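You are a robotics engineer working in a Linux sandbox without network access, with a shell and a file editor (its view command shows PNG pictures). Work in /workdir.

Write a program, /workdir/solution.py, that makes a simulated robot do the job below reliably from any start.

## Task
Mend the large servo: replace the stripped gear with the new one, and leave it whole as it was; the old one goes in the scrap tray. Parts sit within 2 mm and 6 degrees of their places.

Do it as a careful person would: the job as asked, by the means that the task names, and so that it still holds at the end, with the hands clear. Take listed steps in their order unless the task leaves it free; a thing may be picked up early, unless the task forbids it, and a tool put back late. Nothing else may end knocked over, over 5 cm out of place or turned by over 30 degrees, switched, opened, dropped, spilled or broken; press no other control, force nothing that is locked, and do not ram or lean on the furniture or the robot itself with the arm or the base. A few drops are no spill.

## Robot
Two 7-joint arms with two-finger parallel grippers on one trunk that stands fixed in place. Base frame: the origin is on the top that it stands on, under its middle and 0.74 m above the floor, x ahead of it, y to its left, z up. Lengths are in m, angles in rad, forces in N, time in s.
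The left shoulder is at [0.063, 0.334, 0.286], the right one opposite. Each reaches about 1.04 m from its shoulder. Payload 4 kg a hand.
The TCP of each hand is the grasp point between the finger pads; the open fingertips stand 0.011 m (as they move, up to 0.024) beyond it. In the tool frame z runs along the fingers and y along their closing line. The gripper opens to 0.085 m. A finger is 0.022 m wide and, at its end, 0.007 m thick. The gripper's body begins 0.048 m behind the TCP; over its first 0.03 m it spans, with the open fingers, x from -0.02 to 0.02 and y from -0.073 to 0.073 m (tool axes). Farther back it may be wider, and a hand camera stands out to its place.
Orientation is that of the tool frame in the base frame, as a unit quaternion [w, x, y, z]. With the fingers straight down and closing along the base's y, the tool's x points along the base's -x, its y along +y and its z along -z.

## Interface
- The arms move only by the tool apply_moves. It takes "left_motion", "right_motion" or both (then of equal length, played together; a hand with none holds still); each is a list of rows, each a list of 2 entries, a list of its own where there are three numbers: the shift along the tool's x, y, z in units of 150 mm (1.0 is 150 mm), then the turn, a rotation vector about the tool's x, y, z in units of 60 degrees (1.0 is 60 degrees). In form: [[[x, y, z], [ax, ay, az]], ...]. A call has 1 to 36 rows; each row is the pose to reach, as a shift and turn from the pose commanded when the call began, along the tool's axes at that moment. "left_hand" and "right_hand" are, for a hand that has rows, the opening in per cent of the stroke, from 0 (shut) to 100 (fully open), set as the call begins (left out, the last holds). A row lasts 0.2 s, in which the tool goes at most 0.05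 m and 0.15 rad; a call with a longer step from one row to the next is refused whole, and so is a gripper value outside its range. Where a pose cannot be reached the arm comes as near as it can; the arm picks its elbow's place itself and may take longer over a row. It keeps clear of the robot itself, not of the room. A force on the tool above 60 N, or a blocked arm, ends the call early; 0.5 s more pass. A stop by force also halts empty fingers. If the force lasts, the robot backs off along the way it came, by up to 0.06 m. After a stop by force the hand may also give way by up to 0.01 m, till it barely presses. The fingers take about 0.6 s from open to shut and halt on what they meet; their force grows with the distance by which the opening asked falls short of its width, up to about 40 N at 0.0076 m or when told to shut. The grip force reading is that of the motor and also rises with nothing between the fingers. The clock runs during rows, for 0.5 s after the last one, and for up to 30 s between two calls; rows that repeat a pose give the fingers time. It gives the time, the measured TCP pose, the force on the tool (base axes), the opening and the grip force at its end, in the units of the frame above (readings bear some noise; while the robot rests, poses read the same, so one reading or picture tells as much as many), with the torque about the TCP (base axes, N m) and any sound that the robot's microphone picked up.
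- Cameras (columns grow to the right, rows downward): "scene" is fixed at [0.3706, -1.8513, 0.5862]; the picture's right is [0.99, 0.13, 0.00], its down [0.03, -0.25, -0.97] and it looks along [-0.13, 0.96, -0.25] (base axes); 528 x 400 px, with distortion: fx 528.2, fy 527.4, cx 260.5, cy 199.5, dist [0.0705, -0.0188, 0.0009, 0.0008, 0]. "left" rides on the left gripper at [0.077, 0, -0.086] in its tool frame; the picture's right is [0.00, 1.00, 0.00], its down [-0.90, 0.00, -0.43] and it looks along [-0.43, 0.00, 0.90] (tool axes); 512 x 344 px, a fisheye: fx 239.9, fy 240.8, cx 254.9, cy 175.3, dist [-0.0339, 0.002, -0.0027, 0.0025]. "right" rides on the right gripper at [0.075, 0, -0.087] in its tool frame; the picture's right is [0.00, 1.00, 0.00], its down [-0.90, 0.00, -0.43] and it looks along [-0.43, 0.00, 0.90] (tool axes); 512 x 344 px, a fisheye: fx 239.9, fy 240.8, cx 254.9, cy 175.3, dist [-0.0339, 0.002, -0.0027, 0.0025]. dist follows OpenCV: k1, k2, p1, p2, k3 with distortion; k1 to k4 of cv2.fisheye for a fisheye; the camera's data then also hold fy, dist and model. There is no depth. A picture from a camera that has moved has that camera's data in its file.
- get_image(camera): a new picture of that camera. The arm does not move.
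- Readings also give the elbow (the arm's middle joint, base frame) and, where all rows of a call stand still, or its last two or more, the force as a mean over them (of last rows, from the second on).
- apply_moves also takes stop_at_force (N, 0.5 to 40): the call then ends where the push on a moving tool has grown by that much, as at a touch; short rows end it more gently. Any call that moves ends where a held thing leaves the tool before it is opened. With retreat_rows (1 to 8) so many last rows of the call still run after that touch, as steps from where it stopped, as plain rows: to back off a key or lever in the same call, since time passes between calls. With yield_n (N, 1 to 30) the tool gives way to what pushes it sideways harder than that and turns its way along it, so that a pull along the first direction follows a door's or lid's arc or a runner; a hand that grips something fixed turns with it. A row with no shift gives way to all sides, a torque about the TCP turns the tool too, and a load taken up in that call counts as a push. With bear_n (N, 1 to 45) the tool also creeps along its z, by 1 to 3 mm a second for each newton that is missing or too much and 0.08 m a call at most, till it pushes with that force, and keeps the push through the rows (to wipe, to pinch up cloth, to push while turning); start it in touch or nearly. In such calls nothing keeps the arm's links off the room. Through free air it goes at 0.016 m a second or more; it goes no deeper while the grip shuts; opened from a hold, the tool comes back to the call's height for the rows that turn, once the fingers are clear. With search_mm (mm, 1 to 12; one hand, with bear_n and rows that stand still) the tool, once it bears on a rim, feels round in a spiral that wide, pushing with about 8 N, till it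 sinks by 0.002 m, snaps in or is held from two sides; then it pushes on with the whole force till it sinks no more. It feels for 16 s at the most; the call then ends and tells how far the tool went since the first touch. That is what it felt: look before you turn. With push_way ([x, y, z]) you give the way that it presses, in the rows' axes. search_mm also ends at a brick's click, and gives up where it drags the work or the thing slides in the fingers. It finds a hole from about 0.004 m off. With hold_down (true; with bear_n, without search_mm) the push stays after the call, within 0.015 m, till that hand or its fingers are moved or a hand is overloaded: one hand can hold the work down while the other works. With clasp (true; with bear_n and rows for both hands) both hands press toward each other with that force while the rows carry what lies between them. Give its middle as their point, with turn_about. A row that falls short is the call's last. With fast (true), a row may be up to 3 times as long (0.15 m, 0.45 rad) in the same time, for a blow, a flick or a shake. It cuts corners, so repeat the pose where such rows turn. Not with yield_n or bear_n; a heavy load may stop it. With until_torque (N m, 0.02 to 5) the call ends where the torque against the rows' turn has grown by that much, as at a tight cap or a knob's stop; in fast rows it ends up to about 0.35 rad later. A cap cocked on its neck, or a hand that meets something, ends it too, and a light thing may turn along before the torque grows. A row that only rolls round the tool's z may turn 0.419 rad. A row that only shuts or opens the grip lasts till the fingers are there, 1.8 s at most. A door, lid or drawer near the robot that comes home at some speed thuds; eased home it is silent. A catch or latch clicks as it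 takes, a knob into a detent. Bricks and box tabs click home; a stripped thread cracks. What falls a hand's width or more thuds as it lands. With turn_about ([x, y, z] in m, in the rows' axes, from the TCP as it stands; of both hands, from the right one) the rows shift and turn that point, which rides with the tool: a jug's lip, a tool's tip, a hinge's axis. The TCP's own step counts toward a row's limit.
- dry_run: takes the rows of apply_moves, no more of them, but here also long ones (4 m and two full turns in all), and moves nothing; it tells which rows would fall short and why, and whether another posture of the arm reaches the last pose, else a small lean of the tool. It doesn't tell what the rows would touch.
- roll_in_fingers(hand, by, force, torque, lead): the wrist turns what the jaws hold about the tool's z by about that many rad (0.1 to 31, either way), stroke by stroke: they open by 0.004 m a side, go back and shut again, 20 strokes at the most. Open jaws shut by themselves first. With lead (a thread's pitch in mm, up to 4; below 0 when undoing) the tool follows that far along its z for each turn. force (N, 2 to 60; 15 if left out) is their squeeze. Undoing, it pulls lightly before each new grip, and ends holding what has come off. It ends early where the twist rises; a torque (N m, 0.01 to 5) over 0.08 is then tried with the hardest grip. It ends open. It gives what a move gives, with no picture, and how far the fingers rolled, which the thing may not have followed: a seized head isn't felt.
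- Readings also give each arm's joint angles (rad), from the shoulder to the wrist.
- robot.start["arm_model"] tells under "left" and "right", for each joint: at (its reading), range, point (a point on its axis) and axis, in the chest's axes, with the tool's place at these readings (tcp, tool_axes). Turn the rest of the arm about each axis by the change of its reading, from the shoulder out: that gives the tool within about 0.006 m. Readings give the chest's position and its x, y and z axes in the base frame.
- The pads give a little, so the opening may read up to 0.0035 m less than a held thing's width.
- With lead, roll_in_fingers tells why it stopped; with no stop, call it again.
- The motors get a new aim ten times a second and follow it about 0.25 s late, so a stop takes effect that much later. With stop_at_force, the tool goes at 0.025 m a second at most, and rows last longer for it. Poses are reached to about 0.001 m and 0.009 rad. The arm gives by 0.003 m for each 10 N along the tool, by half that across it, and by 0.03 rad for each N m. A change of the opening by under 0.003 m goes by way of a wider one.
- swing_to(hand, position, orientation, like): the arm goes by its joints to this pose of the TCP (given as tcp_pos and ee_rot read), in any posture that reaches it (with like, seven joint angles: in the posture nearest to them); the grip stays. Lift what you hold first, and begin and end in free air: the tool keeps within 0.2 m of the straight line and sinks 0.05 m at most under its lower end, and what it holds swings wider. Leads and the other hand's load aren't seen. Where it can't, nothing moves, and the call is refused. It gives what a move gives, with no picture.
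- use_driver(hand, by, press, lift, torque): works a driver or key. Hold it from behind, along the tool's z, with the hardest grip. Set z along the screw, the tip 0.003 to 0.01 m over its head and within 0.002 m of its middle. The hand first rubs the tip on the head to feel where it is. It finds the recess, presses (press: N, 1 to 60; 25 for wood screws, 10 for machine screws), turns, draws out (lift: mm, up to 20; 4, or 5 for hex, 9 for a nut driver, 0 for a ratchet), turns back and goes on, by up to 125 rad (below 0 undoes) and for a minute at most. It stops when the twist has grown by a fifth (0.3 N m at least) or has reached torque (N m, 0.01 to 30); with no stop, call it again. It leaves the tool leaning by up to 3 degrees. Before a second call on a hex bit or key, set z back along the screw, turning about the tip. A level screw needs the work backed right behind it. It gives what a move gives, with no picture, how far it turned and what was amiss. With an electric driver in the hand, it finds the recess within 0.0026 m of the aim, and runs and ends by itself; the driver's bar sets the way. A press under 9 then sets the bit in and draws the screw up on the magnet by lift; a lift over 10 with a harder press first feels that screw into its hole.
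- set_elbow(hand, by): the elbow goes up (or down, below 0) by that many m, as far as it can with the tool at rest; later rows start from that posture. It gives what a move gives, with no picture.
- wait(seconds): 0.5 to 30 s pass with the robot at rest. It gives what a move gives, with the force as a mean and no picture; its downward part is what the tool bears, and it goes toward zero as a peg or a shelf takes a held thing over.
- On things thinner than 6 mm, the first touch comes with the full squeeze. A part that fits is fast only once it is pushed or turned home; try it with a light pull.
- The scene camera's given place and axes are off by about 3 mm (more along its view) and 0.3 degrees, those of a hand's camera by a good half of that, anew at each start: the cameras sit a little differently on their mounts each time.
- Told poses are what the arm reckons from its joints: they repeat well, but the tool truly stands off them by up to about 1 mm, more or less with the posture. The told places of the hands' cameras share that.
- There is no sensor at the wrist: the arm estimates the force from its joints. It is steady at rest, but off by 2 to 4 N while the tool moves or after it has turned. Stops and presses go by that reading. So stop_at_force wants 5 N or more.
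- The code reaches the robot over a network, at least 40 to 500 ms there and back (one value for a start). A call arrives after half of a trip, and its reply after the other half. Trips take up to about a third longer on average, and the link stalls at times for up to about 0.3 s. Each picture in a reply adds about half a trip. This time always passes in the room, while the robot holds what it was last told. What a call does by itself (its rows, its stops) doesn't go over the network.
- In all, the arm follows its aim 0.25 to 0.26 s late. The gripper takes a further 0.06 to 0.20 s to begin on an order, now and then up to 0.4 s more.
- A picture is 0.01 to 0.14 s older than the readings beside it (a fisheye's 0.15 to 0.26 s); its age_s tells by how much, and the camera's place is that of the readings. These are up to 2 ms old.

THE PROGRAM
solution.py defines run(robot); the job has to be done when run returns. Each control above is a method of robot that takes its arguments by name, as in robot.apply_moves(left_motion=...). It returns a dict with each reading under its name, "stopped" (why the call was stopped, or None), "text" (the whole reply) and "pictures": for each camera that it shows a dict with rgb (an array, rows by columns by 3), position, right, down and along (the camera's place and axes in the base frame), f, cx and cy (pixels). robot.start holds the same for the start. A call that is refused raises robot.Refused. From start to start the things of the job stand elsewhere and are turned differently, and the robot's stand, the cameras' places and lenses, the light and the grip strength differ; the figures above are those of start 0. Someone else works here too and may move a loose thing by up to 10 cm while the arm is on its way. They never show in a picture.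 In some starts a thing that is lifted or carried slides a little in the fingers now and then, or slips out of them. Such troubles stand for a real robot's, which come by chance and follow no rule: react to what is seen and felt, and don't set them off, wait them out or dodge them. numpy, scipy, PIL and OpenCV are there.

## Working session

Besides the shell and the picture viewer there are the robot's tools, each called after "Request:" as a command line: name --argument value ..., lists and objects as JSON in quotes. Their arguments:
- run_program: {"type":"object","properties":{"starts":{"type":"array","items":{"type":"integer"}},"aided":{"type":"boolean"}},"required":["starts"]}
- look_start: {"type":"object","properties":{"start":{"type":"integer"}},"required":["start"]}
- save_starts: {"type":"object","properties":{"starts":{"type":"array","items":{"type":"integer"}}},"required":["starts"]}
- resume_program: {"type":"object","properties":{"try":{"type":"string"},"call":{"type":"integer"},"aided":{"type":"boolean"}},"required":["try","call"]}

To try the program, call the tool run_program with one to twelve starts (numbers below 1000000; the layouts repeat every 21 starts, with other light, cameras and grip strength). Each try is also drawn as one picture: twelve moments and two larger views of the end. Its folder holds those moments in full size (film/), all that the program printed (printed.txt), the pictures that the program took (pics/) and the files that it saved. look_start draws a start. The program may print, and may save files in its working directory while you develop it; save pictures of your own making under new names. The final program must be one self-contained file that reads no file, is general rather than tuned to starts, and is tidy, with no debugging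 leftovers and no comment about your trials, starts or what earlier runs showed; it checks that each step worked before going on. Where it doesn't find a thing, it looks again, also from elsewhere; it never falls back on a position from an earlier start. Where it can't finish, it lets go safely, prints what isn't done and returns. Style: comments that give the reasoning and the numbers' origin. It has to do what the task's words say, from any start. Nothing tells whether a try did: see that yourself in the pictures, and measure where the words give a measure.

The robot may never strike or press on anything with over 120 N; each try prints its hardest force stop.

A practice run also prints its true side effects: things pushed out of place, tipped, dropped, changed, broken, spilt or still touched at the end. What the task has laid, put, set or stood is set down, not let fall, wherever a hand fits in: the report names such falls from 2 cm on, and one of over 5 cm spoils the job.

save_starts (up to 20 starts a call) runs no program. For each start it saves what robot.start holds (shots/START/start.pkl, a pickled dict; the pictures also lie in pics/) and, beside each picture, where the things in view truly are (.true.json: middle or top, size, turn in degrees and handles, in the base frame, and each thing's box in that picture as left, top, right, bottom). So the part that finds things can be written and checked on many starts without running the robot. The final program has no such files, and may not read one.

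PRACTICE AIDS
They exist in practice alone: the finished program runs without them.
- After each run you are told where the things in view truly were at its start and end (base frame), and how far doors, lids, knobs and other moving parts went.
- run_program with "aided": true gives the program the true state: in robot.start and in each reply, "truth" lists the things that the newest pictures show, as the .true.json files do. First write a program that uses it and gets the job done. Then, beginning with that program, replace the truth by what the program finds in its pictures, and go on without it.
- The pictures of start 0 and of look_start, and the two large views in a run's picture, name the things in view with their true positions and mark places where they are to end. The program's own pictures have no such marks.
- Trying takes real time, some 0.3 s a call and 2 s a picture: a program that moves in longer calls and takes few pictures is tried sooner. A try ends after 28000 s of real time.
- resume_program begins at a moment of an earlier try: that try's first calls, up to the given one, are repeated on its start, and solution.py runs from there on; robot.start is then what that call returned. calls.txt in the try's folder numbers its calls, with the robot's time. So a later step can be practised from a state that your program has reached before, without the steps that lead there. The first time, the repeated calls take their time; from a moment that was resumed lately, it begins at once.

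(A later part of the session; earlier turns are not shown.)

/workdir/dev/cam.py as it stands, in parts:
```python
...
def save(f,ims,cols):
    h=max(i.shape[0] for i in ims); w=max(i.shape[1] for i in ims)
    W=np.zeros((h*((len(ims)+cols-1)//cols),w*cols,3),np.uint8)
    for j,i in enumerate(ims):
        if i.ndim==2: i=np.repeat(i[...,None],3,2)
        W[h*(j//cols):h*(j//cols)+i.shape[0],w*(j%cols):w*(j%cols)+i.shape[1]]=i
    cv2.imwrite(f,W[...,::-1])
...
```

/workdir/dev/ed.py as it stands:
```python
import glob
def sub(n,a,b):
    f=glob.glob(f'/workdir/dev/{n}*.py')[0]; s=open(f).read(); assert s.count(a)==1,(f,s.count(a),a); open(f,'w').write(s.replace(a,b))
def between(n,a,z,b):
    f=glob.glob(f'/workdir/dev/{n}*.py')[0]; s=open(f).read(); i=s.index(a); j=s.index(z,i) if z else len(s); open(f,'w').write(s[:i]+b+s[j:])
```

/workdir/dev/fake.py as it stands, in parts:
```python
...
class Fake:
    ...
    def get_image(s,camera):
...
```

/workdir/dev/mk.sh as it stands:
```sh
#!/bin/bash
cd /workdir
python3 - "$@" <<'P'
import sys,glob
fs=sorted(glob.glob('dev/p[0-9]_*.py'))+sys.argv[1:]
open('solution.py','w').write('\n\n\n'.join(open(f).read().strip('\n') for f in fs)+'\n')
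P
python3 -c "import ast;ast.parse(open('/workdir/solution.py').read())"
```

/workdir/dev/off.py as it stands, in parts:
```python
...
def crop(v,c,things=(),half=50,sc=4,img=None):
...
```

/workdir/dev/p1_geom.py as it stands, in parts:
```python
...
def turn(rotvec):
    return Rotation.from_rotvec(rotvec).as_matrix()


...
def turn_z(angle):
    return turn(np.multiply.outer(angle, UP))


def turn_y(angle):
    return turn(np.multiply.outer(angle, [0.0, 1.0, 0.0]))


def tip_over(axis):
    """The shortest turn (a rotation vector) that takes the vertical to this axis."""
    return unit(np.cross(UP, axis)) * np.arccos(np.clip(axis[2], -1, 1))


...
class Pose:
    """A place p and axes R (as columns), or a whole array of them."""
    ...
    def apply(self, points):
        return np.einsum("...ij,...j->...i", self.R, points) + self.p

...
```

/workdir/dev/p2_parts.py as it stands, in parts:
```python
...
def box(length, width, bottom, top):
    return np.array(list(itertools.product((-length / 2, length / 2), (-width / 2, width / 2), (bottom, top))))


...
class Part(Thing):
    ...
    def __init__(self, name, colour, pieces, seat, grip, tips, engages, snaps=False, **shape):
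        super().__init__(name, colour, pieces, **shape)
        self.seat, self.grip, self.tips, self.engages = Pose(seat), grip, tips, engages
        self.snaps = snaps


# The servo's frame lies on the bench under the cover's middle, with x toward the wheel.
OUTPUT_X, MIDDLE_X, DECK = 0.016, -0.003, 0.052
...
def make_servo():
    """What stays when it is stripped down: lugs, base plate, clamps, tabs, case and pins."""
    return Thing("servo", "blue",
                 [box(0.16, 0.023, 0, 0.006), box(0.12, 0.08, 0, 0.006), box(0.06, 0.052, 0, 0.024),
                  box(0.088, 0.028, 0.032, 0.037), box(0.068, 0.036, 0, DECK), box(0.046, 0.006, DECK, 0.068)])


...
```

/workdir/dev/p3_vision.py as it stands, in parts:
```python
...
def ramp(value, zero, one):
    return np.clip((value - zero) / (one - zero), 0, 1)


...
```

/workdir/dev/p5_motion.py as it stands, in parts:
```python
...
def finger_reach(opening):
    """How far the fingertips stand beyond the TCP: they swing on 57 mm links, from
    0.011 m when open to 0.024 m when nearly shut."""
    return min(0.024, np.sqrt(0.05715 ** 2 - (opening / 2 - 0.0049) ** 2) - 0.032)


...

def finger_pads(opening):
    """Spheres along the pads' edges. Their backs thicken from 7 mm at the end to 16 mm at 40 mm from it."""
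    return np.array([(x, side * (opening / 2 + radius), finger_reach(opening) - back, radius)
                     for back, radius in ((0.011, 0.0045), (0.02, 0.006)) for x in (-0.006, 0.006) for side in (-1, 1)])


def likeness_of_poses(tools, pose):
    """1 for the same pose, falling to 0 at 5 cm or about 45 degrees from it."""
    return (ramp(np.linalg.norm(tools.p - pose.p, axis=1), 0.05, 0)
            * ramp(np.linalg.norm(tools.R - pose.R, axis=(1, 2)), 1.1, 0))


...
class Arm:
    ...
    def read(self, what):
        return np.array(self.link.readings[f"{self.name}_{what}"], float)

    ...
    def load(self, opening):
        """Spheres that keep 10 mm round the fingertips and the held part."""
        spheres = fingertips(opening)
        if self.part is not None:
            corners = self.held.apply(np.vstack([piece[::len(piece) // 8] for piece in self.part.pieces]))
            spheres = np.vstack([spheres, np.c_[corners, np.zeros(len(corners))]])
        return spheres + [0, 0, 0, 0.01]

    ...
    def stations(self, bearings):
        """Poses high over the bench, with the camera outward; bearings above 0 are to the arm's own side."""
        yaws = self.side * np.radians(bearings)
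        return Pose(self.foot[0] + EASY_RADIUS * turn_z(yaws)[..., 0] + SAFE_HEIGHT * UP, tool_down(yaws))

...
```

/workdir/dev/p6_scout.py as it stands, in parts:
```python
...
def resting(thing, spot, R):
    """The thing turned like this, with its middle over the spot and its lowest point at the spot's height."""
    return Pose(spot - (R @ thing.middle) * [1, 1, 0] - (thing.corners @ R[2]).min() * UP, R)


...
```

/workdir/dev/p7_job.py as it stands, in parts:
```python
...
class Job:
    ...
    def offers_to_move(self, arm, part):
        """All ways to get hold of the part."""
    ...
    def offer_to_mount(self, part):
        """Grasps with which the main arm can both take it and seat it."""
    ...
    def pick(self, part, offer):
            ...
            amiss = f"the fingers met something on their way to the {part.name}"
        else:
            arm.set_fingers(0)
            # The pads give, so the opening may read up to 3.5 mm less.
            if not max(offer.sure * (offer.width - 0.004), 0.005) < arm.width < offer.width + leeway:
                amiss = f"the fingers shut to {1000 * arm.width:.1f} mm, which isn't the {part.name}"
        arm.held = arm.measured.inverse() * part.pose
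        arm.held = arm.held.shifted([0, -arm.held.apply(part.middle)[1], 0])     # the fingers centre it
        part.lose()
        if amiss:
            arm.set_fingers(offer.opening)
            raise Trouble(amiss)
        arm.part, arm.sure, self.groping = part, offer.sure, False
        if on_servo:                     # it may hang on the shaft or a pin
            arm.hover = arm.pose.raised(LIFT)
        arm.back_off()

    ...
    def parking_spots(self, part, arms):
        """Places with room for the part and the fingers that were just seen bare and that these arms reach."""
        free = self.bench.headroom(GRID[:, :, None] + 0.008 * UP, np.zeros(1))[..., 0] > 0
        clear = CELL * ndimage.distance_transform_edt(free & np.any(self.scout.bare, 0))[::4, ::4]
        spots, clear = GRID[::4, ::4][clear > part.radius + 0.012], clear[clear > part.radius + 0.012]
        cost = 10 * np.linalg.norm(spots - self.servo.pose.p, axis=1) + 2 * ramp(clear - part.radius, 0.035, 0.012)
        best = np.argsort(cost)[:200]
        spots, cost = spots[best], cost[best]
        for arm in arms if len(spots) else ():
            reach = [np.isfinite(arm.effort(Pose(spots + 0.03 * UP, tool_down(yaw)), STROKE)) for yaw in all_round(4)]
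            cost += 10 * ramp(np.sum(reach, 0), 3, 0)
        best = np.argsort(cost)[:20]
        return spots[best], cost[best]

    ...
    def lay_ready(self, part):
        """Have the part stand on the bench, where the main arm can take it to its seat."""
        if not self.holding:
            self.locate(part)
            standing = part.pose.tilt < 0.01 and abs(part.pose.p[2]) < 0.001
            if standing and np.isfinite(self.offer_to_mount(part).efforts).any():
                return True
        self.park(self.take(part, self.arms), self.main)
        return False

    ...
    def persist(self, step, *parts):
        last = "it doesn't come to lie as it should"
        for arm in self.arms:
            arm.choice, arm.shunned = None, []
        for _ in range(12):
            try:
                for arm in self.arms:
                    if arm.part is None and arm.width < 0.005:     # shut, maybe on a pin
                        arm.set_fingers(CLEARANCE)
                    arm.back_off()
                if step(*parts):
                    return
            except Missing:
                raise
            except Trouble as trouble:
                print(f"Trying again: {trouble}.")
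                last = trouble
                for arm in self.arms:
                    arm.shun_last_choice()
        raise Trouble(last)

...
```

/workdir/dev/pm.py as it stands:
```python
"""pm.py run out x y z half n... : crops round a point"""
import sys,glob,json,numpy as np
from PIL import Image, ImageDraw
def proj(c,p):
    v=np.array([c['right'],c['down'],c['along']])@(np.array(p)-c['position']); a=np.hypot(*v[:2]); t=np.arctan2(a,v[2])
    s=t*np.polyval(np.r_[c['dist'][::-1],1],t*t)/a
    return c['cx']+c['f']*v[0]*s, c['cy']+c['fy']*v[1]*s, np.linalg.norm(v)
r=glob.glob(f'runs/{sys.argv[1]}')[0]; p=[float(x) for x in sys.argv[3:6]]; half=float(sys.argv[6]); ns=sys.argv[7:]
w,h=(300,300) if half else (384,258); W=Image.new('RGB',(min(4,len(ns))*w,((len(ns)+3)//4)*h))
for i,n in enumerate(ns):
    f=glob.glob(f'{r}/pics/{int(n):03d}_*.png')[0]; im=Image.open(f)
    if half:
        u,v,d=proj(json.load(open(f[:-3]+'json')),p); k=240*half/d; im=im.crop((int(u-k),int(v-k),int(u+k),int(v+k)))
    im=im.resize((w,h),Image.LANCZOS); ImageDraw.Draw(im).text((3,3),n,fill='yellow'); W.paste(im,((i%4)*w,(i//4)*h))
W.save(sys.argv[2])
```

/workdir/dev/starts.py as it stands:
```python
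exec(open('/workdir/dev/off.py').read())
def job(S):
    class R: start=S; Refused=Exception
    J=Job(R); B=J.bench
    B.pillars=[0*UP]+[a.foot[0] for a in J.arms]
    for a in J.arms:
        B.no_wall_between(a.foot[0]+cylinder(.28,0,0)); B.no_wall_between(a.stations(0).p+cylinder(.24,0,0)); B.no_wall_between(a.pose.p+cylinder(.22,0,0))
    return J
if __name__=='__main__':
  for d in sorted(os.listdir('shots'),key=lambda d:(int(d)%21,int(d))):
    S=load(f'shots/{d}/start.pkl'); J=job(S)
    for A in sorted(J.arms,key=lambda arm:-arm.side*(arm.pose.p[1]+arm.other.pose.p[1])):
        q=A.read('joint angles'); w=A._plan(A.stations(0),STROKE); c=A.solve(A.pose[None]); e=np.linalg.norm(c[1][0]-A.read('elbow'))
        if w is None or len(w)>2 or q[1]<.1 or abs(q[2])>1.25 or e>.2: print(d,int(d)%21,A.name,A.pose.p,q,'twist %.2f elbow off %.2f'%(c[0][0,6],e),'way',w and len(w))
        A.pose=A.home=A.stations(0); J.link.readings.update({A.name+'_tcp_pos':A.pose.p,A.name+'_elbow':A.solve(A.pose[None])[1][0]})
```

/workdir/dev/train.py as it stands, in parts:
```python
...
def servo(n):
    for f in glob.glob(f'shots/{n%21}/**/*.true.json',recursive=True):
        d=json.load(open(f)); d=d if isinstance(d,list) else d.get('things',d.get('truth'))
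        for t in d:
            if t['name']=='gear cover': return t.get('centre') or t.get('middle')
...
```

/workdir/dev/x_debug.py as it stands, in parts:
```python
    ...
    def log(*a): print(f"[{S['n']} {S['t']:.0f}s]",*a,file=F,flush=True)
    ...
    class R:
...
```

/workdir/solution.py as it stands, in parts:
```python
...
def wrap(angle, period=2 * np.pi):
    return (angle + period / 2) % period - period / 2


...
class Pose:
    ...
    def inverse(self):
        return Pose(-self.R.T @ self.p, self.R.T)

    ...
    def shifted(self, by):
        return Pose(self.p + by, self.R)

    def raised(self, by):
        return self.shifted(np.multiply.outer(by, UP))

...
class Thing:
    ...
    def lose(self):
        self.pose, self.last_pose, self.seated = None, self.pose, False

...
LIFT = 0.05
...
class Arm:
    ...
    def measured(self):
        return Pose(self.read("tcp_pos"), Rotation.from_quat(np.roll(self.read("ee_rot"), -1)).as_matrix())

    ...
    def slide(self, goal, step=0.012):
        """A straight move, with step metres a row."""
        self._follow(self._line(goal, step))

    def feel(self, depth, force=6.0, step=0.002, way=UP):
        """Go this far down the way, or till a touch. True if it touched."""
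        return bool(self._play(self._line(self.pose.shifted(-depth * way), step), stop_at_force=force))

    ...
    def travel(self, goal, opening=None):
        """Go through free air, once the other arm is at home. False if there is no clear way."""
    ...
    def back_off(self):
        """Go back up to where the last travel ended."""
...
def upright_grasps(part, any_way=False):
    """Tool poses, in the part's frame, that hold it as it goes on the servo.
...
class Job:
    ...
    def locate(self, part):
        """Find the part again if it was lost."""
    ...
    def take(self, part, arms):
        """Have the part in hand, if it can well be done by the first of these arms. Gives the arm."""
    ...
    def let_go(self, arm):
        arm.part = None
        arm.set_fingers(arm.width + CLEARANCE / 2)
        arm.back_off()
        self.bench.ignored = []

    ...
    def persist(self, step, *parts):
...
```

View /tmp/a.png

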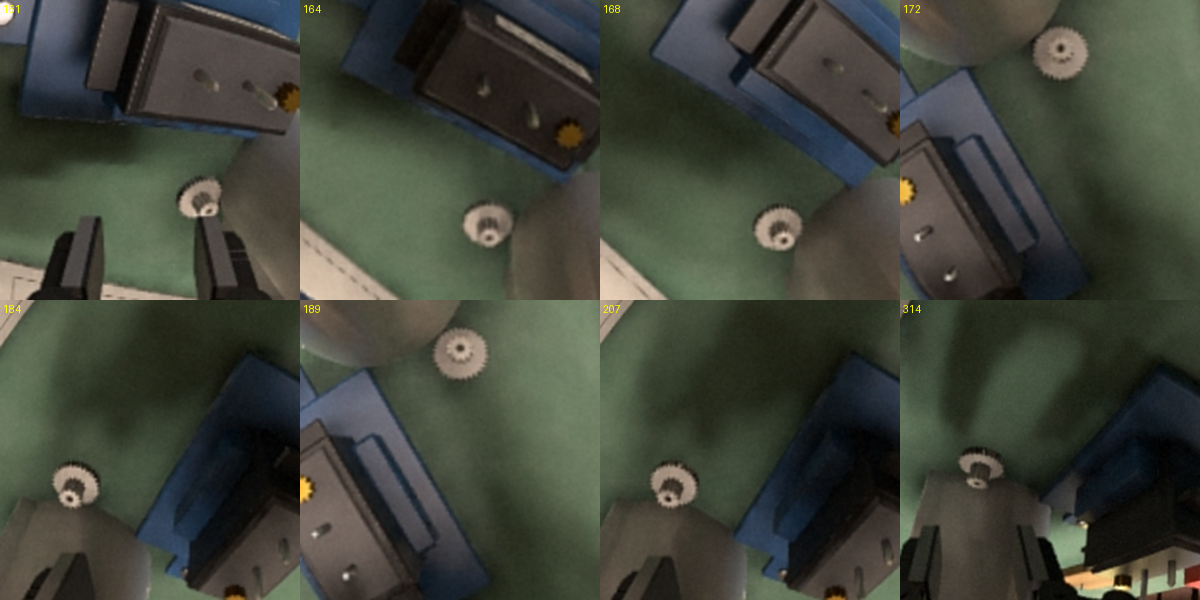

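View /tmp/b.png

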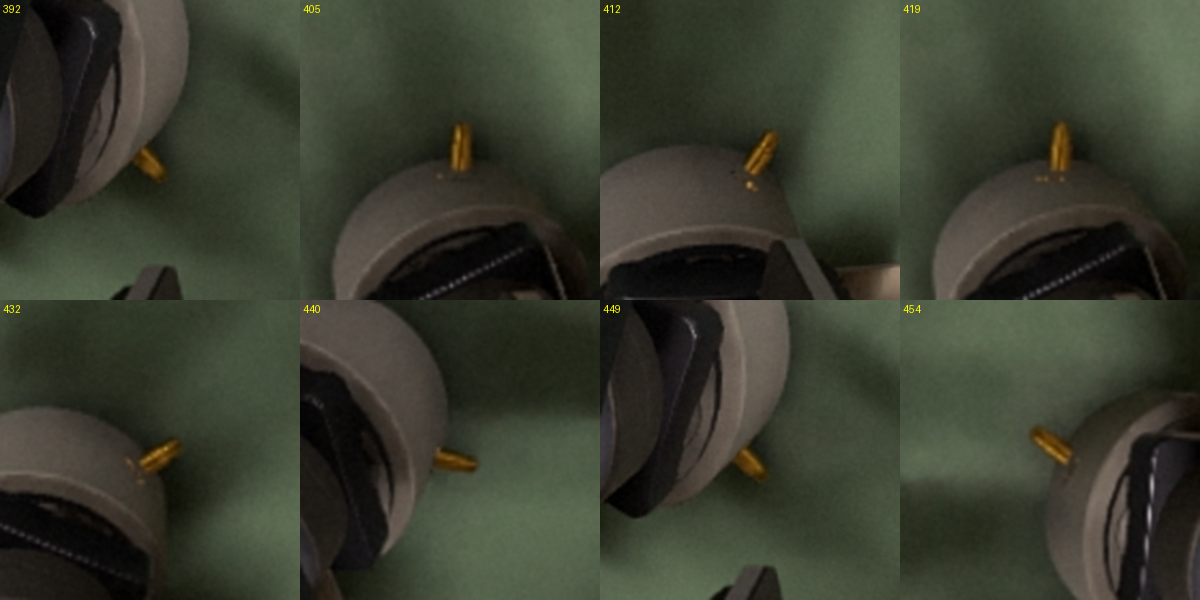

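```bash
cd /workdir && cat > /tmp/e.py <<'E'
exec(open('dev/ed.py').read())
between('p5','def finger_pads(opening):','def likeness_of_poses','''def finger_sides(opening):
    """Spheres along the pads' edges, whose backs thicken from 7 mm at the end to 16 mm at 40 mm
    from it, and in the corners of the links, which stand out by 34 mm just above that."""
    spheres = [(x, radius, back, radius) for back, radius in ((0.011, 0.0045), (0.02, 0.006)) for x in (-0.006, 0.006)]
    return np.array([(x, side * (opening / 2 + out), finger_reach(opening) - back, radius)
                     for x, out, back, radius in spheres + [(0, 0.024, 0.052, 0.013)] for side in (-1, 1)])


''')
sub('p5','finger_pads(opening)','finger_sides(opening)')
E
python3 /tmp/e.py; cat > dev/tight.py <<'E'
__name__='x'
exec(open('/workdir/dev/starts.py').read())
def setup(d,p,yaw,main):
    J=job(load(f'/workdir/shots/{d}/start.pkl')); B=J.bench; B.carved[:]=0; B.indoors[:]=True
    J.servo.pose=Pose([*p,0],turn_z(np.radians(yaw)))
    for a in J.arms: a.home=a.stations(30)
    for q in J.parts: q.seated=False
    if main=='right': J.arms.reverse()
    return J
def show(J,part):
    J.bench.ignored=[part]
    o=J.offer_to_mount(part); print('mount',np.isfinite(o.efforts).sum(),o.efforts.min())
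    for a in J.arms:
        O=sorted(J.offers_to_move(a,part),key=lambda o:o.efforts.min())
        for o in O[:6]:
            i=np.argmin(o.efforts); T=part.pose*o.grasps[i]
            if np.isfinite(o.efforts[i]): print(a.name,'n',np.isfinite(o.efforts).sum(),'e %.1f w %.0f op %.0f'%(o.efforts[i],o.width*1e3,o.opening*1e3),o.sure,T.p*1e3,'yaw %.0f'%np.degrees(T.yaw),T.axis)
if len(sys.argv)<2:
    J=setup(16,(.127,.03),-90,'right'); J.cover.pose=Pose([.196,.05,0],turn_z(np.radians(-95))); show(J,J.cover)
    J=setup(0,(.123,-.23),90,'left'); J.new.pose=Pose([.058,-.268,0]); show(J,J.new)
    J=setup(0,(.123,-.23),90,'left'); J.output.pose=resting(J.output,np.array([-.02,-.038,0]),turn_z(np.radians(-117))@turn_y(1.9)); show(J,J.output)
E
python3 dev/tight.py
```

```text
mount 2 11.356496607524452
right n 34 e 5.5 w 36 op 56 True [197.31  64.97  32.32] yaw 85 [-0.03 -0.34 -0.94]
right n 19 e 8.2 w 68 op 85 False [196.    50.    29.75] yaw -5 [ 0.  0. -1.]
right n 34 e 8.3 w 36 op 44 True [197.31  64.97  32.32] yaw 85 [-0.03 -0.34 -0.94]
right n 19 e 11.2 w 68 op 76 False [196.    50.    29.75] yaw -5 [ 0.  0. -1.]
right n 18 e 14.4 w 75 op 85 False [196.    50.    29.75] yaw 10 [ 0.  0. -1.]
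right n 18 e 14.4 w 75 op 85 False [196.    50.    29.75] yaw -20 [ 0.  0. -1.]
left n 39 e 5.9 w 36 op 56 True [200.35  49.62  31.28] yaw -95 [-0.22  0.02 -0.98]
left n 11 e 8.2 w 68 op 85 False [196.    50.    29.75] yaw -5 [ 0.  0. -1.]
left n 39 e 8.5 w 36 op 44 True [200.35  49.62  31.28] yaw -95 [-0.22  0.02 -0.98]
left n 11 e 11.2 w 68 op 76 False [196.    50.    29.75] yaw -5 [ 0.  0. -1.]
left n 13 e 14.4 w 75 op 85 False [196.    50.    29.75] yaw 10 [ 0.  0. -1.]
left n 10 e 14.4 w 75 op 85 False [196.    50.    29.75] yaw -20 [ 0.  0. -1.]
mount 0 inf
right n 1 e 12.5 w 10 op 18 True [  57.02 -260.53   32.44] yaw 98 [ 0.08 -0.64 -0.76]
mount 0 inf
```

```bash
cd /workdir && grep -n "" runs/036_start6316/calls.txt | sed -n '364,372p;387,395p;411,419p' | cut -c1-260; cat dev/probe.py
```

```text
364:364 557.9 s dry_run
365:365 560.7 s apply_moves
366:366 563.5 s apply_moves
367:367 563.6 s get_image
368:368 564.7 s apply_moves
369:369 566.5 s apply_moves
370:370 567.6 s apply_moves
371:371 569.4 s apply_moves
372:372 569.5 s dry_run
387:387 590.9 s apply_moves
388:388 593.5 s apply_moves
389:389 593.5 s get_image
390:390 594.7 s apply_moves
391:391 596.6 s apply_moves
392:392 597.8 s apply_moves
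393:393 599.2 s apply_moves
394:394 599.3 s dry_run
395:395 600.9 s apply_moves
411:411 622.7 s apply_moves
412:412 624.9 s apply_moves
413:413 626.0 s apply_moves
414:414 627.4 s apply_moves
415:415 627.5 s dry_run
416:416 628.9 s apply_moves
417:417 629.0 s get_image
418:418 629.3 s dry_run
419:419 631.9 s apply_moves
import numpy as np
def run(robot):
    S=robot.start
    print({k:S[k] for k in S if k.startswith('right') or k=='time'})
    T={}
    for c in ('scene','right'):
        T.update({t['name']:t for t in robot.get_image(camera=c).get('truth') or []})
    for n in ('position card','gear cover','output gear','new gear'):
        t=T.get(n); print(n,t and (t['centre'],t['foot_top_z'],t['yaw'],t['tilt']))
```

```bash
cd /workdir && python3 dev/pm.py 036_start6316 /tmp/a.png 0.175 0.05 0.02 0.07 366 373 376 380 384 389 413 458
```

```text
(no output)
```

View /tmp/a.png

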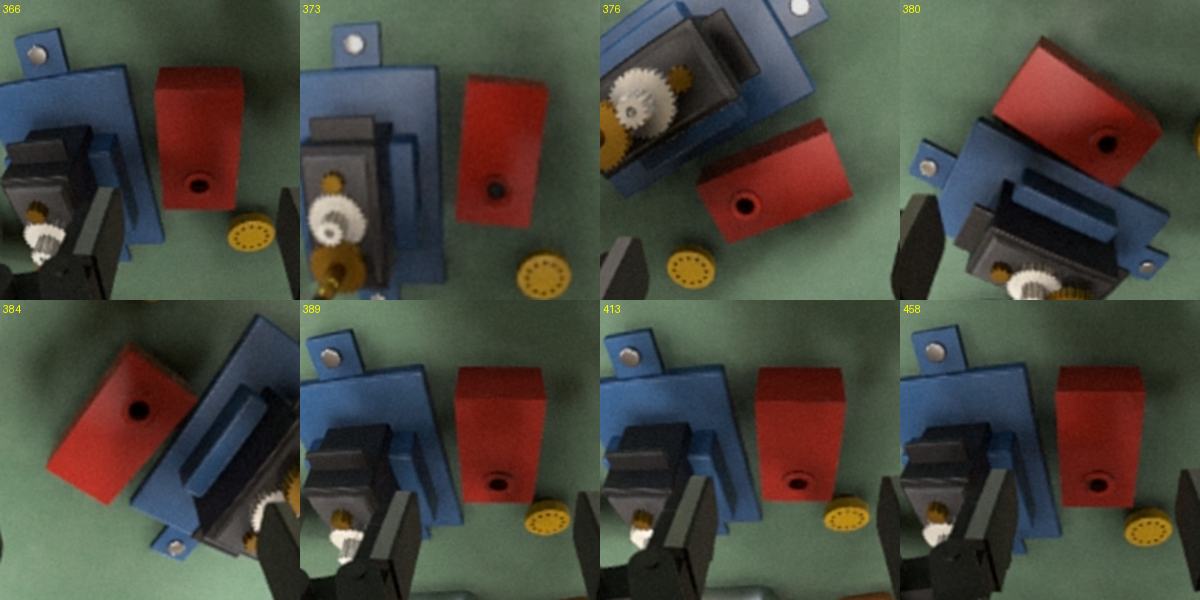

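```bash
cd /workdir && cat > dev/x_tight.py <<'E'
def _test(robot):
    from PIL import Image
    J=Job(robot)
    for st in (J.find_servo,J.measure_servo): J.persist(st)
    J.persist(J.lay_ready,J.wheel)
    arm=J.take(J.cover,J.arms); c=J.cover
    goal=J.servo.pose*Pose([-.02,.069,0],turn_z(np.radians(-5)))
    tool=goal*arm.held.inverse()
    arm.slide(Pose(np.r_[tool.p[:2],arm.pose.p[2]],tool.R)); arm.slide(tool.raised(LIFT)); arm.hover=arm.pose
    arm.feel(.06); log('laid',(arm.measured*arm.held).p*1000); c.pose=goal; J.let_go(arm)
    c.lose(); J.locate(c)
    G=upright_grasps(c); o=J.offer_to_mount(c); log('efforts',o.efforts)
    for op in (.056,.044):
      for i in range(len(o.efforts)):
        T=c.pose*G[i]; lean=np.degrees(np.arcsin(T.R[2,0]))
        if abs(wrap(T.yaw-1.5))<.5 and (round(lean/10),round(G.p[i,0]*100)) in K(G,c):
            if not arm.travel(T.shifted(-LIFT*T.axis),op): log('no way'); continue
            arm.slide(T.shifted(-.03*T.axis)); r=arm.feel(.03,force=10,step=.005,way=-T.axis)
            log('RESULT',op,T.p*1000,'lean %.0f'%lean,r,'miss',(arm.measured.p-T.p)*1000,'F',arm.read('wrist_force'),'M',arm.read('moment')*100)
            if op>.05:
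                for cam in ('scene',arm.name): Image.fromarray(robot.get_image(camera=cam)['pictures'][cam]['rgb']).save(f'my_{i}_{cam}.png')
            arm.back_off()
def K(G,c):
    T=c.pose*G; k=[(round(np.degrees(np.arcsin(T.R[i,2,0]))/10),round(G.p[i,0]*100)) for i in range(len(G.p)) if abs(wrap(T[i].yaw-1.5))<.5]
    return [q for q in k if q[0] in (0,2)]
E
bash dev/mk.sh dev/x_debug.py dev/x_tight.py
```

```text
(no output)
```

Request:
run_program --starts '[6316]' --aided true

```text
start 6316: the program ran to its end; ended at 88 s after 55 calls; force stops 0; side effects: none; picture: runs/037_start6316/film.png
truly, at the start (base frame, m): new gear middle [0.167, 0.16, 0.008], turned 30.0 degrees; gear cover middle [0.127, 0.03, 0.062], turned -90.0 degrees; drive wheel middle [0.127, 0.014, 0.086], turned -90.0 degrees; scrap top [0.122, -0.209, 0.004], turned -81.0 degrees; leaflet middle [0.424, 0.043, 0.133], turned -85.0 degrees; position card middle [0.416, -0.435, 0.124], turned -90.0 degrees; trackball ball middle [0.25, -0.225, 0.025], turned -173.0 degrees; small dish middle [0.25, -0.225, 0.011], turned -77.0 degrees; small dish middle [0.177, 0.42, 0.011], turned -90.0 degrees
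truly, at the end (base frame, m): new gear middle [0.167, 0.16, 0.008], turned 30.0 degrees; output gear middle [0.127, 0.014, 0.069], turned -90.0 degrees; gear cover middle [0.199, 0.065, 0.013], turned -110.0 degrees; drive wheel middle [0.221, -0.019, 0.008], turned -120.0 degrees; stripped gear middle [0.127, 0.033, 0.06], turned -90.0 degrees; scrap top [0.122, -0.209, 0.004], turned -81.0 degrees; leaflet middle [0.424, 0.043, 0.133], turned -85.0 degrees; gear holder middle [-0.036, 0.18, 0.011], turned -93.0 degrees; scrap tray middle [0.122, -0.209, 0.012], turned -81.0 degrees; trackball ball middle [0.25, -0.225, 0.025], turned -173.0 degrees; small dish middle [0.25, -0.225, 0.011], turned -77.0 degrees; puzzle piece middle [0.167, 0.615, 0.009], turned -88.0 degrees; puzzle piece middle [0.027, 0.615, 0.009], turned -93.0 degrees; puzzle piece middle [0.167, 0.518, 0.009], turned 179.0 degrees; puzzle piece middle [0.027, 0.518, 0.009], turned -1.0 degrees; small dish middle [0.177, 0.42, 0.011], turned -90.0 degrees
.raised(LIFT)); arm.hover=arm.pose
                                                             ~~~~~~~~~^^^^^^^^^^^^^^^^^^^
  File "solution.py", line 949, in slide
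    self._follow(self._line(goal, step))
    ~~~~~~~~~~~~^^^^^^^^^^^^^^^^^^^^^^^^
  File "solution.py", line 933, in _follow
    if stop := self._play(poses, opening):
               ~~~~~~~~~~^^^^^^^^^^^^^^^^
  File "solution.py", line 1843, in g
    r=f(s,*a,**k)
  File "solution.py", line 927, in _play
    raise Trouble(f"the {part.name} slipped out of the fingers")
<run_path>.Trouble: the gear cover slipped out of the fingers
```

Request:
run_program --starts '[1024]' --aided true

```text
start 1024: the program ran to its end; ended at 241 s after 133 calls; force stops 0; side effects: none; picture: runs/038_start1024/film.png
truly, at the start (base frame, m): new gear middle [0.167, 0.16, 0.008], turned 30.0 degrees; gear cover middle [0.127, 0.03, 0.062], turned -90.0 degrees; drive wheel middle [0.127, 0.014, 0.086], turned -90.0 degrees; scrap top [0.123, -0.209, 0.004], turned -81.0 degrees; leaflet middle [0.424, 0.044, 0.133], turned -85.0 degrees; trackball ball middle [0.25, -0.225, 0.025], turned -173.0 degrees; small dish middle [0.25, -0.225, 0.011], turned -77.0 degrees; position card middle [0.416, -0.435, 0.124], turned -90.0 degrees; small dish middle [0.177, 0.42, 0.011], turned -90.0 degrees; scrap tray middle [0.123, -0.209, 0.012], turned -81.0 degrees
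truly, at the end (base frame, m): new gear middle [0.167, 0.16, 0.008], turned 30.0 degrees; output gear middle [0.127, 0.015, 0.069], turned -95.0 degrees; gear cover middle [0.195, 0.05, 0.013], turned -95.0 degrees; drive wheel middle [0.22, -0.02, 0.008], turned -120.0 degrees; stripped gear middle [0.127, 0.033, 0.06], turned -92.0 degrees; scrap top [0.123, -0.209, 0.004], turned -81.0 degrees; leaflet middle [0.424, 0.044, 0.133], turned -85.0 degrees; scrap tray middle [0.123, -0.209, 0.012], turned -81.0 degrees; trackball ball middle [0.25, -0.225, 0.025], turned -173.0 degrees; gear holder middle [-0.037, 0.18, 0.011], turned -93.0 degrees; small dish middle [0.25, -0.225, 0.011], turned -77.0 degrees; puzzle piece middle [0.167, 0.615, 0.009], turned -88.0 degrees; puzzle piece middle [0.027, 0.615, 0.009], turned -93.0 degrees; puzzle piece middle [0.167, 0.518, 0.009], turned 179.0 degrees; puzzle piece middle [0.027, 0.518, 0.009], turned -1.0 degrees; small dish middle [0.177, 0.42, 0.011], turned -90.0 degrees
```

```bash
cd /workdir && grep -E "RESULT|laid|found|efforts|no way|calibrated" runs/038_start1024/log.txt | cut -c1-250; ls runs/038_start1024
```

```text
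[30 58s] calibrated right [-1.9 -1.4  2.8] [127.1  31.    0. ] yaw -90.3 tilt 0.0 TRUE [0.127, 0.03, 0.062] z [0.049, 0.075] yaw -90.0 tilt 0
[55 112s] laid [196.   50.7   0.2]
[72 136s] found gear cover [195.5  50.5  -0. ] yaw -94.9 tilt 0.0 TRUE [0.195, 0.05, 0.013] z [0.0, 0.026] yaw -95.0 tilt 0
[72 136s] efforts [ inf  inf  inf  inf  inf  inf  inf  inf  inf  inf  inf  inf  inf  inf  inf  inf  inf 18.1  inf  inf  inf  inf  inf  inf  inf  inf  inf  inf  inf  inf]
[76 151s] RESULT 0.056 [195.5  50.5  31. ] lean 0 True miss [ 0.  -0.1  9.1] F [-0.6  0.6  0.8] M [-1.  8.  8.]
[82 159s] RESULT 0.056 [194.5  38.5  31. ] lean 0 True miss [0.3 0.3 9.3] F [ 2.1 -2.2  2.7] M [31. 37.  8.]
[88 167s] RESULT 0.056 [196.5  62.5  31. ] lean 0 False miss [-0.2  0.5  0.6] F [0.4 1.8 0.8] M [ 1.  9. 10.]
[94 177s] RESULT 0.056 [195.2  47.5  33.3] lean 20 True miss [-0.7 -2.1  8.4] F [ 1.  -0.1  1.7] M [ -8.  25. -15.]
[100 186s] RESULT 0.056 [194.2  35.5  33.3] lean 20 True miss [ 0.1 -4.1 12.1] F [1.5 0.6 1.3] M [-25.  22.  -1.]
[106 194s] RESULT 0.056 [196.3  59.4  33.3] lean 20 True miss [-1.  -3.3  8.4] F [-0.2  0.5  1.3] M [-15. -16.   7.]
[112 202s] RESULT 0.044 [195.5  50.5  31. ] lean 0 False miss [-0.7 -0.2 -0. ] F [-0.2 -1.1  1.8] M [ 25.   4. -14.]
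[116 209s] RESULT 0.044 [194.5  38.5  31. ] lean 0 False miss [-0.1 -0.6 -0.3] F [-1.   1.4 -0.1] M [  4. -21.  -3.]
[120 216s] RESULT 0.044 [196.5  62.5  31. ] lean 0 False miss [-0.5 -0.8 -0.7] F [-0.1 -1.7  0.4] M [ 13. -14.  -8.]
[124 224s] RESULT 0.044 [195.2  47.5  33.3] lean 20 False miss [-0.2 -0.3 -0. ] F [ 1.5 -0.2  0.2] M [ 5.  4. -3.]
[128 232s] RESULT 0.044 [194.2  35.5  33.3] lean 20 False miss [1.9 0.3 2.2] F [ 4.9 -1.2  4.8] M [-13.  48.  16.]
[132 239s] RESULT 0.044 [196.3  59.4  33.3] lean 20 False miss [-0.5  0.5 -0.5] F [ 0.2  1.3 -0.3] M [-4.  7. -9.]
calls.txt
film
film.png
log.txt
my_21_right.png
my_21_scene.png
my_22_right.png
my_22_scene.png
my_23_right.png
my_23_scene.png
my_27_right.png
my_27_scene.png
my_28_right.png
my_28_scene.png
my_29_right.png
my_29_scene.png
pics
printed.txt
solution.py
views.pkl
```

```bash
cd /workdir && python3 - <<'E'
from PIL import Image
import json,numpy as np,glob
r='runs/038_start1024/'
c=json.load(open(sorted(glob.glob(r+'pics/000_scene.json'))[0]))
v=np.array([c['right'],c['down'],c['along']])@(np.array([.16,.05,.05])-c['position']); u=c['cx']+c['f']*v[0]/v[2]; w=c['cy']+c['f']*v[1]/v[2]; print(c['position'],u,w)
W=Image.new('RGB',(1212,688))
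for k,i in enumerate((21,27)):
    W.paste(Image.open(r+f'my_{i}_right.png'),(0,344*k))
    W.paste(Image.open(r+f'my_{i}_right.png').crop((60,170,260,344)).resize((356,344),Image.LANCZOS).point(lambda x:min(255,x*2)),(512,344*k))
    W.paste(Image.open(r+f'my_{i}_scene.png').crop((int(u-35),int(w-35),int(u+35),int(w+35))).resize((344,344),Image.LANCZOS),(868,344*k))
W.save('/tmp/a.png')
E
grep -B3 "RESULT" runs/038_start1024/log.txt | grep feel | cut -c1-260 | head -6
```

```text
[-0.0456, 0.0015, 0.981] 224.21960009290848 227.8920882390697
[76 151s]     r feel<_test<run 7 [195.5  50.4  40.1] yaw 85.1 tilt 179.6 err [ 0.  -0.1 -0. ] F [-0.6  0.6  0.8] w 56.0 elb 6 q 0.64 0.07 -0.10 0.51 0.36 stopped in row 7 (right hand): the force on the tool changed by as muc
[82 159s]     r feel<_test<run 7 [194.8  38.8  40.3] yaw 85.1 tilt 179.6 err [ 0.3  0.3 -0. ] F [ 2.1 -2.2  2.7] w 56.0 elb 4 q 0.62 0.06 -0.09 0.49 0.36 stopped in row 7 (right hand): the force on the tool changed by as muc
[88 167s]     r feel<_test<run 7 [196.3  63.   31.6] yaw 84.9 tilt 179.6 err [-0.2  0.5  0.6] F [0.4 1.8 0.8] w 56.0 elb 3 q 0.67 0.05 -0.07 0.51 0.32
[94 177s]     r feel<_test<run 7 [194.5  45.4  41.7] yaw 85.0 tilt 160.0 err [-0.5  0.9  0.3] F [ 1.  -0.1  1.7] w 56.0 elb 55 q 0.60 -0.28 -0.26 -0.10 0.63 stopped in row 7 (right hand): the force on the tool changed by as muc
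[100 186s]     r feel<_test<run 7 [194.3  31.4  45.4] yaw 85.0 tilt 159.7 err [0.5 0.2 0.1] F [1.5 0.6 1.3] w 56.0 elb 59 q 0.58 -0.30 -0.25 -0.13 0.63 stopped in row 7 (right hand): the force on the tool changed by as muc
[106 194s]     r feel<_test<run 7 [195.3  56.1  41.7] yaw 85.0 tilt 159.6 err [-0.7 -0.3 -0.1] F [-0.2  0.5  1.3] w 56.0 elb 53 q 0.61 -0.26 -0.25 -0.09 0.60 stopped in row 7 (right hand): the force on the tool changed by as muc
```

View /tmp/a.png

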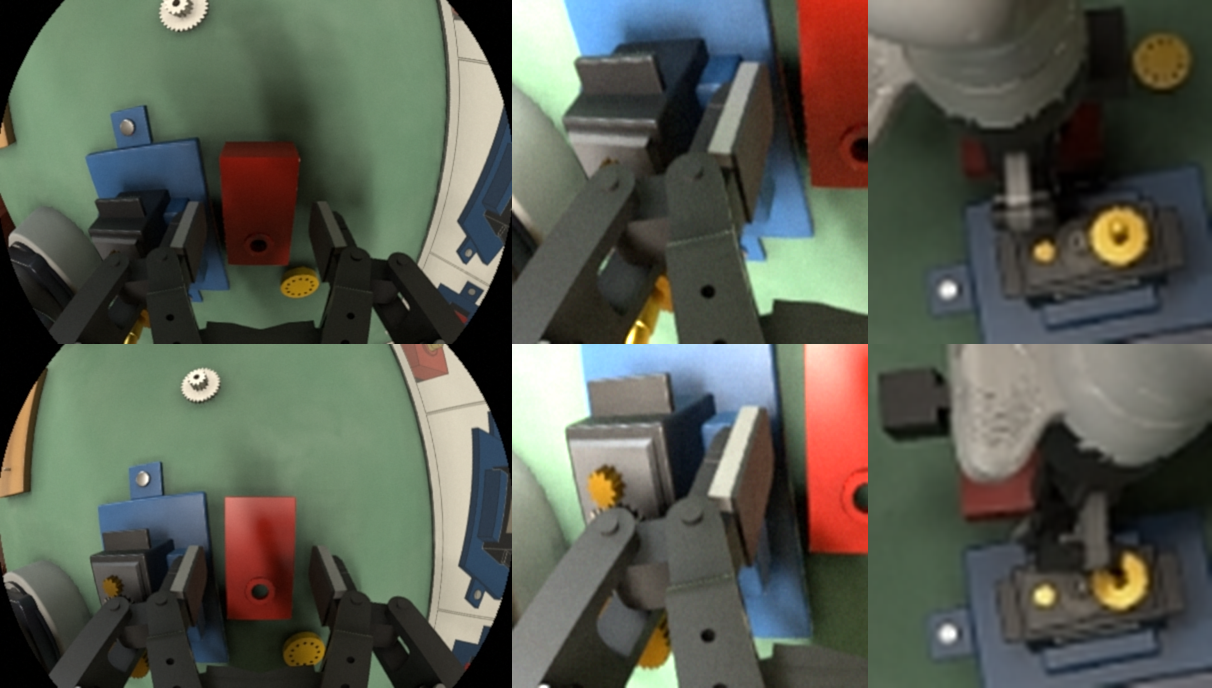

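```bash
cd /workdir && sed -i 's/if q\[0\] in (0,2)/if q[0] in (-1,-2)/; s/Pose(\[-.02,.069,0\]/Pose([-.018,.0695,0]/' dev/x_tight.py && bash dev/mk.sh dev/x_debug.py dev/x_tight.py
```

```text
(no output)
```

Request:
run_program --starts '[1024]' --aided true

```text
start 1024: the program ran to its end; ended at 186 s after 103 calls; force stops 0; side effects: none; picture: runs/039_start1024/film.png
truly, at the start (base frame, m): new gear middle [0.167, 0.16, 0.008], turned 30.0 degrees; gear cover middle [0.127, 0.03, 0.062], turned -90.0 degrees; drive wheel middle [0.127, 0.014, 0.086], turned -90.0 degrees; scrap top [0.123, -0.209, 0.004], turned -81.0 degrees; leaflet middle [0.424, 0.044, 0.133], turned -85.0 degrees; trackball ball middle [0.25, -0.225, 0.025], turned -173.0 degrees; small dish middle [0.25, -0.225, 0.011], turned -77.0 degrees; position card middle [0.416, -0.435, 0.124], turned -90.0 degrees; small dish middle [0.177, 0.42, 0.011], turned -90.0 degrees; scrap tray middle [0.123, -0.209, 0.012], turned -81.0 degrees
truly, at the end (base frame, m): new gear middle [0.167, 0.16, 0.008], turned 30.0 degrees; output gear middle [0.127, 0.015, 0.069], turned -90.0 degrees; gear cover middle [0.196, 0.048, 0.022], turned -92.0 degrees; drive wheel middle [0.22, 0.08, 0.008], turned -89.0 degrees; stripped gear middle [0.127, 0.033, 0.06], turned -81.0 degrees; scrap top [0.123, -0.209, 0.004], turned -81.0 degrees; leaflet middle [0.424, 0.044, 0.133], turned -85.0 degrees; gear holder middle [-0.037, 0.18, 0.011], turned -93.0 degrees; scrap tray middle [0.123, -0.209, 0.012], turned -81.0 degrees; trackball ball middle [0.25, -0.225, 0.025], turned -173.0 degrees; small dish middle [0.25, -0.225, 0.011], turned -77.0 degrees;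 puzzle piece middle [0.167, 0.615, 0.009], turned -88.0 degrees; puzzle piece middle [0.027, 0.615, 0.009], turned -93.0 degrees; puzzle piece middle [0.167, 0.518, 0.009], turned 179.0 degrees; small dish middle [0.177, 0.42, 0.011], turned -90.0 degrees; puzzle piece middle [0.027, 0.518, 0.009], turned -1.0 degrees
```

```bash
cd /workdir && grep -E "RESULT|laid|found|efforts|no way|calibrated" runs/039_start1024/log.txt | cut -c1-250
```

```text
[30 58s] calibrated right [-1.8 -1.3  2.9] [127.3  31.1   0. ] yaw -90.2 tilt 0.0 TRUE [0.127, 0.03, 0.062] z [0.049, 0.075] yaw -90.0 tilt 0
[55 108s] laid [196.2  49.3  15.3]
[72 133s] found gear cover [198.8  50.3   8.9] yaw -91.9 tilt 14.8 TRUE [0.196, 0.048, 0.022] z [0.0, 0.043] yaw -92.0 tilt 15
[72 133s] efforts [inf inf inf inf inf inf inf inf inf inf inf inf inf inf inf inf inf inf inf inf inf inf inf inf inf inf inf inf inf inf]
[76 147s] RESULT 0.056 [191.6  48.9  41.5] lean -11 True miss [-2.3  1.1  7.7] F [-0.3 -1.6  1.7] M [22.  8. 22.]
[82 154s] RESULT 0.056 [191.2  37.   39.8] lean -11 True miss [-3.1  3.7 13. ] F [-0.6 -0.8  1.4] M [ 16. -10.  13.]
[88 163s] RESULT 0.056 [192.   60.8  43.3] lean -11 True miss [-1.4  1.7  3.8] F [-0.6 -0.3  1.7] M [  5. -15.   9.]
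[94 170s] RESULT 0.044 [191.6  48.9  41.5] lean -11 False miss [-0.9  0.5  0.7] F [0.7 1.3 2.5] M [-14.   3.  12.]
[98 178s] RESULT 0.044 [191.2  37.   39.8] lean -11 True miss [-0.8  1.9  3.8] F [1.1 2.  1.7] M [-13.  21. -31.]
[102 184s] RESULT 0.044 [192.   60.8  43.3] lean -11 False miss [-0.4 -0.7  0. ] F [-0.8 -1.2  0.7] M [ 1. -1.  1.]
```

```bash
cd /workdir && cat > /tmp/e.py <<'E'
exec(open('dev/ed.py').read())
sub('p5','(0, 0.024, 0.052, 0.013)','(0, 0.025, 0.053, 0.015)')
sub('p5','which stand out by 34 mm just above that','which stand out by 38 mm just above that')
sub('p2','''        self.snaps = snaps
''','''        self.snaps = snaps
        self.awkward = False             # a grasp has failed where it lies
''')
sub('p2','''tabs, case and pins."""''','''tabs, case, pins and the motor's pinion."""''')
sub('p2','''box(0.046, 0.006, DECK, 0.068)])''','''box(0.046, 0.006, DECK, 0.068),
                  box(0.012, 0.012, DECK, 0.06) + [-0.0205, 0, 0]])''')
sub('p7','''        part.lose()
        if amiss:
''','''        part.lose()
        part.awkward = bool(amiss)
        if amiss:
''')
sub('p7','if standing and np.isfinite','if standing and not part.awkward and np.isfinite')
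sub('p7','for _ in range(12):','for _ in range(20):')
sub('p7','''        best = np.argsort(cost)[:200]
''','''        for pillar in self.bench.pillars:        # what ends up against the trunk or an arm's foot is hard to get back
            cost += 3 * ramp(np.linalg.norm(spots - pillar, axis=1), 0.2, 0.1)
        best = np.argsort(cost)[:200]
''')
E
python3 /tmp/e.py
cat > dev/cover.py <<'E'
import sys,os; os.environ['OMP_NUM_THREADS']='1'; os.environ['OPENBLAS_NUM_THREADS']='1'
exec(open('/workdir/dev/tight.py').read())
from scipy.spatial import ConvexHull
import time
def rest(p,R,xy):
    E=ConvexHull(p.corners).equations; com=p.middle+[0,0,.001]; dist=-(E[:,:3]@com+E[:,3]); ok=[((com+e[:3]*d)@E[:,:3].T+E[:,3]).max()<1e-6 for e,d in zip(E,dist)]
    N=(E[ok,:3]@R.T); n=N[np.argmin(N[:,2])]; return resting(p,np.r_[xy,0],turn(-tip_over(-n))@R)
k=int(sys.argv[1]); d,sp,yaw,main=((16,(.127,.03),-90,'right'),(0,(.123,-.23),90,'left'))[k]
J=setup(d,sp,yaw,main); rng=np.random.default_rng(1); bad=few=n=0; t=time.time()
while n<int(sys.argv[2]):
    p=J.parts[[0,1,2,4][n%4]]; xy=np.array(sp)+rng.normal(0,.09,2)
    if not -.1<xy[0]<.3: continue
    P=rest(p,Rotation.random(random_state=rng).as_matrix(),xy); C=P.apply(p.corners)
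    if min(np.linalg.norm((C-q)[:,:2],axis=1).min() for q in J.bench.pillars)<.046: continue
    L=J.servo.pose.inverse().apply(C)
    if ((abs(L[:,0])<.044)&(abs(L[:,1])<.026)).any() or np.linalg.norm(xy-sp)<.04: continue
    if ((abs(L[:,0])<.06)&(abs(L[:,1])<.04)).any(): P=P.raised(.004)
    n+=1; p.pose=P; J.bench.ignored=[p]
    c=sum(np.isfinite(o.efforts).sum() for a in J.arms for o in J.offers_to_move(a,p)); p.pose=None
    if c<4: print(p.name,P.p*1e3,'tilt %.0f'%np.degrees(P.tilt),c); bad+=c==0; few+=1
print('bad',bad,'few',few,'of',n,'%.2fs each'%((time.time()-t)/n))
E
python3 dev/tight.py | head -3; nproc; (python3 dev/cover.py 0 240 > /tmp/c0.txt & python3 dev/cover.py 1 240 > /tmp/c1.txt; wait); cat /tmp/c0.txt /tmp/c1.txt
```

```text
mount 1 11.900003285513876
right n 34 e 5.5 w 36 op 56 True [197.31  64.97  32.32] yaw 85 [-0.03 -0.34 -0.94]
right n 19 e 8.2 w 68 op 85 False [196.    50.    29.75] yaw -5 [ 0.  0. -1.]
2
drive wheel [59.51 23.99 13.88] tilt 90 0
gear cover [-53.65  29.78  34.  ] tilt 90 0
new gear [ 65.47 -14.92  12.15] tilt 90 0
new gear [118.   -25.31  16.15] tilt 90 3
drive wheel [70.45 19.19 13.88] tilt 90 0
new gear [91.41 51.62 16.15] tilt 90 0
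new gear [ 91.09 -17.89  16.15] tilt 90 0
drive wheel [64.23 20.87 15.5 ] tilt 180 0
new gear [67.88 14.78 12.15] tilt 90 3
output gear [ 55.68 -23.01  12.05] tilt 90 0
drive wheel [102.59 -40.04  17.88] tilt 90 0
drive wheel [65.32 53.28 15.5 ] tilt 180 0
new gear [-57.68 -46.36  12.15] tilt 90 0
output gear [66.27 38.36 12.05] tilt 90 0
output gear [60.11 23.69 12.05] tilt 90 0
new gear [66.61 -0.5  12.15] tilt 90 2
new gear [ 71.91 -35.31  13.4 ] tilt 125 2
bad 13 few 17 of 240 0.51s each
output gear [  64.46 -240.62   15.99] tilt 113 3
new gear [ 114.   -285.31   16.15] tilt 90 0
new gear [   0.41 -335.02   12.15] tilt 90 0
output gear [ 110.7  -294.75    7.83] tilt 45 0
new gear [ 132.5  -322.46   13.4 ] tilt 125 3
new gear [  97.24 -289.63   16.15] tilt 90 0
drive wheel [  67.62 -262.27    0.  ] tilt 0 0
drive wheel [ 123.95 -346.24   13.88] tilt 90 2
output gear [ 122.17 -330.16   12.05] tilt 90 1
new gear [ 113.21 -291.22   16.15] tilt 90 0
bad 6 few 10 of 240 0.49s each
```

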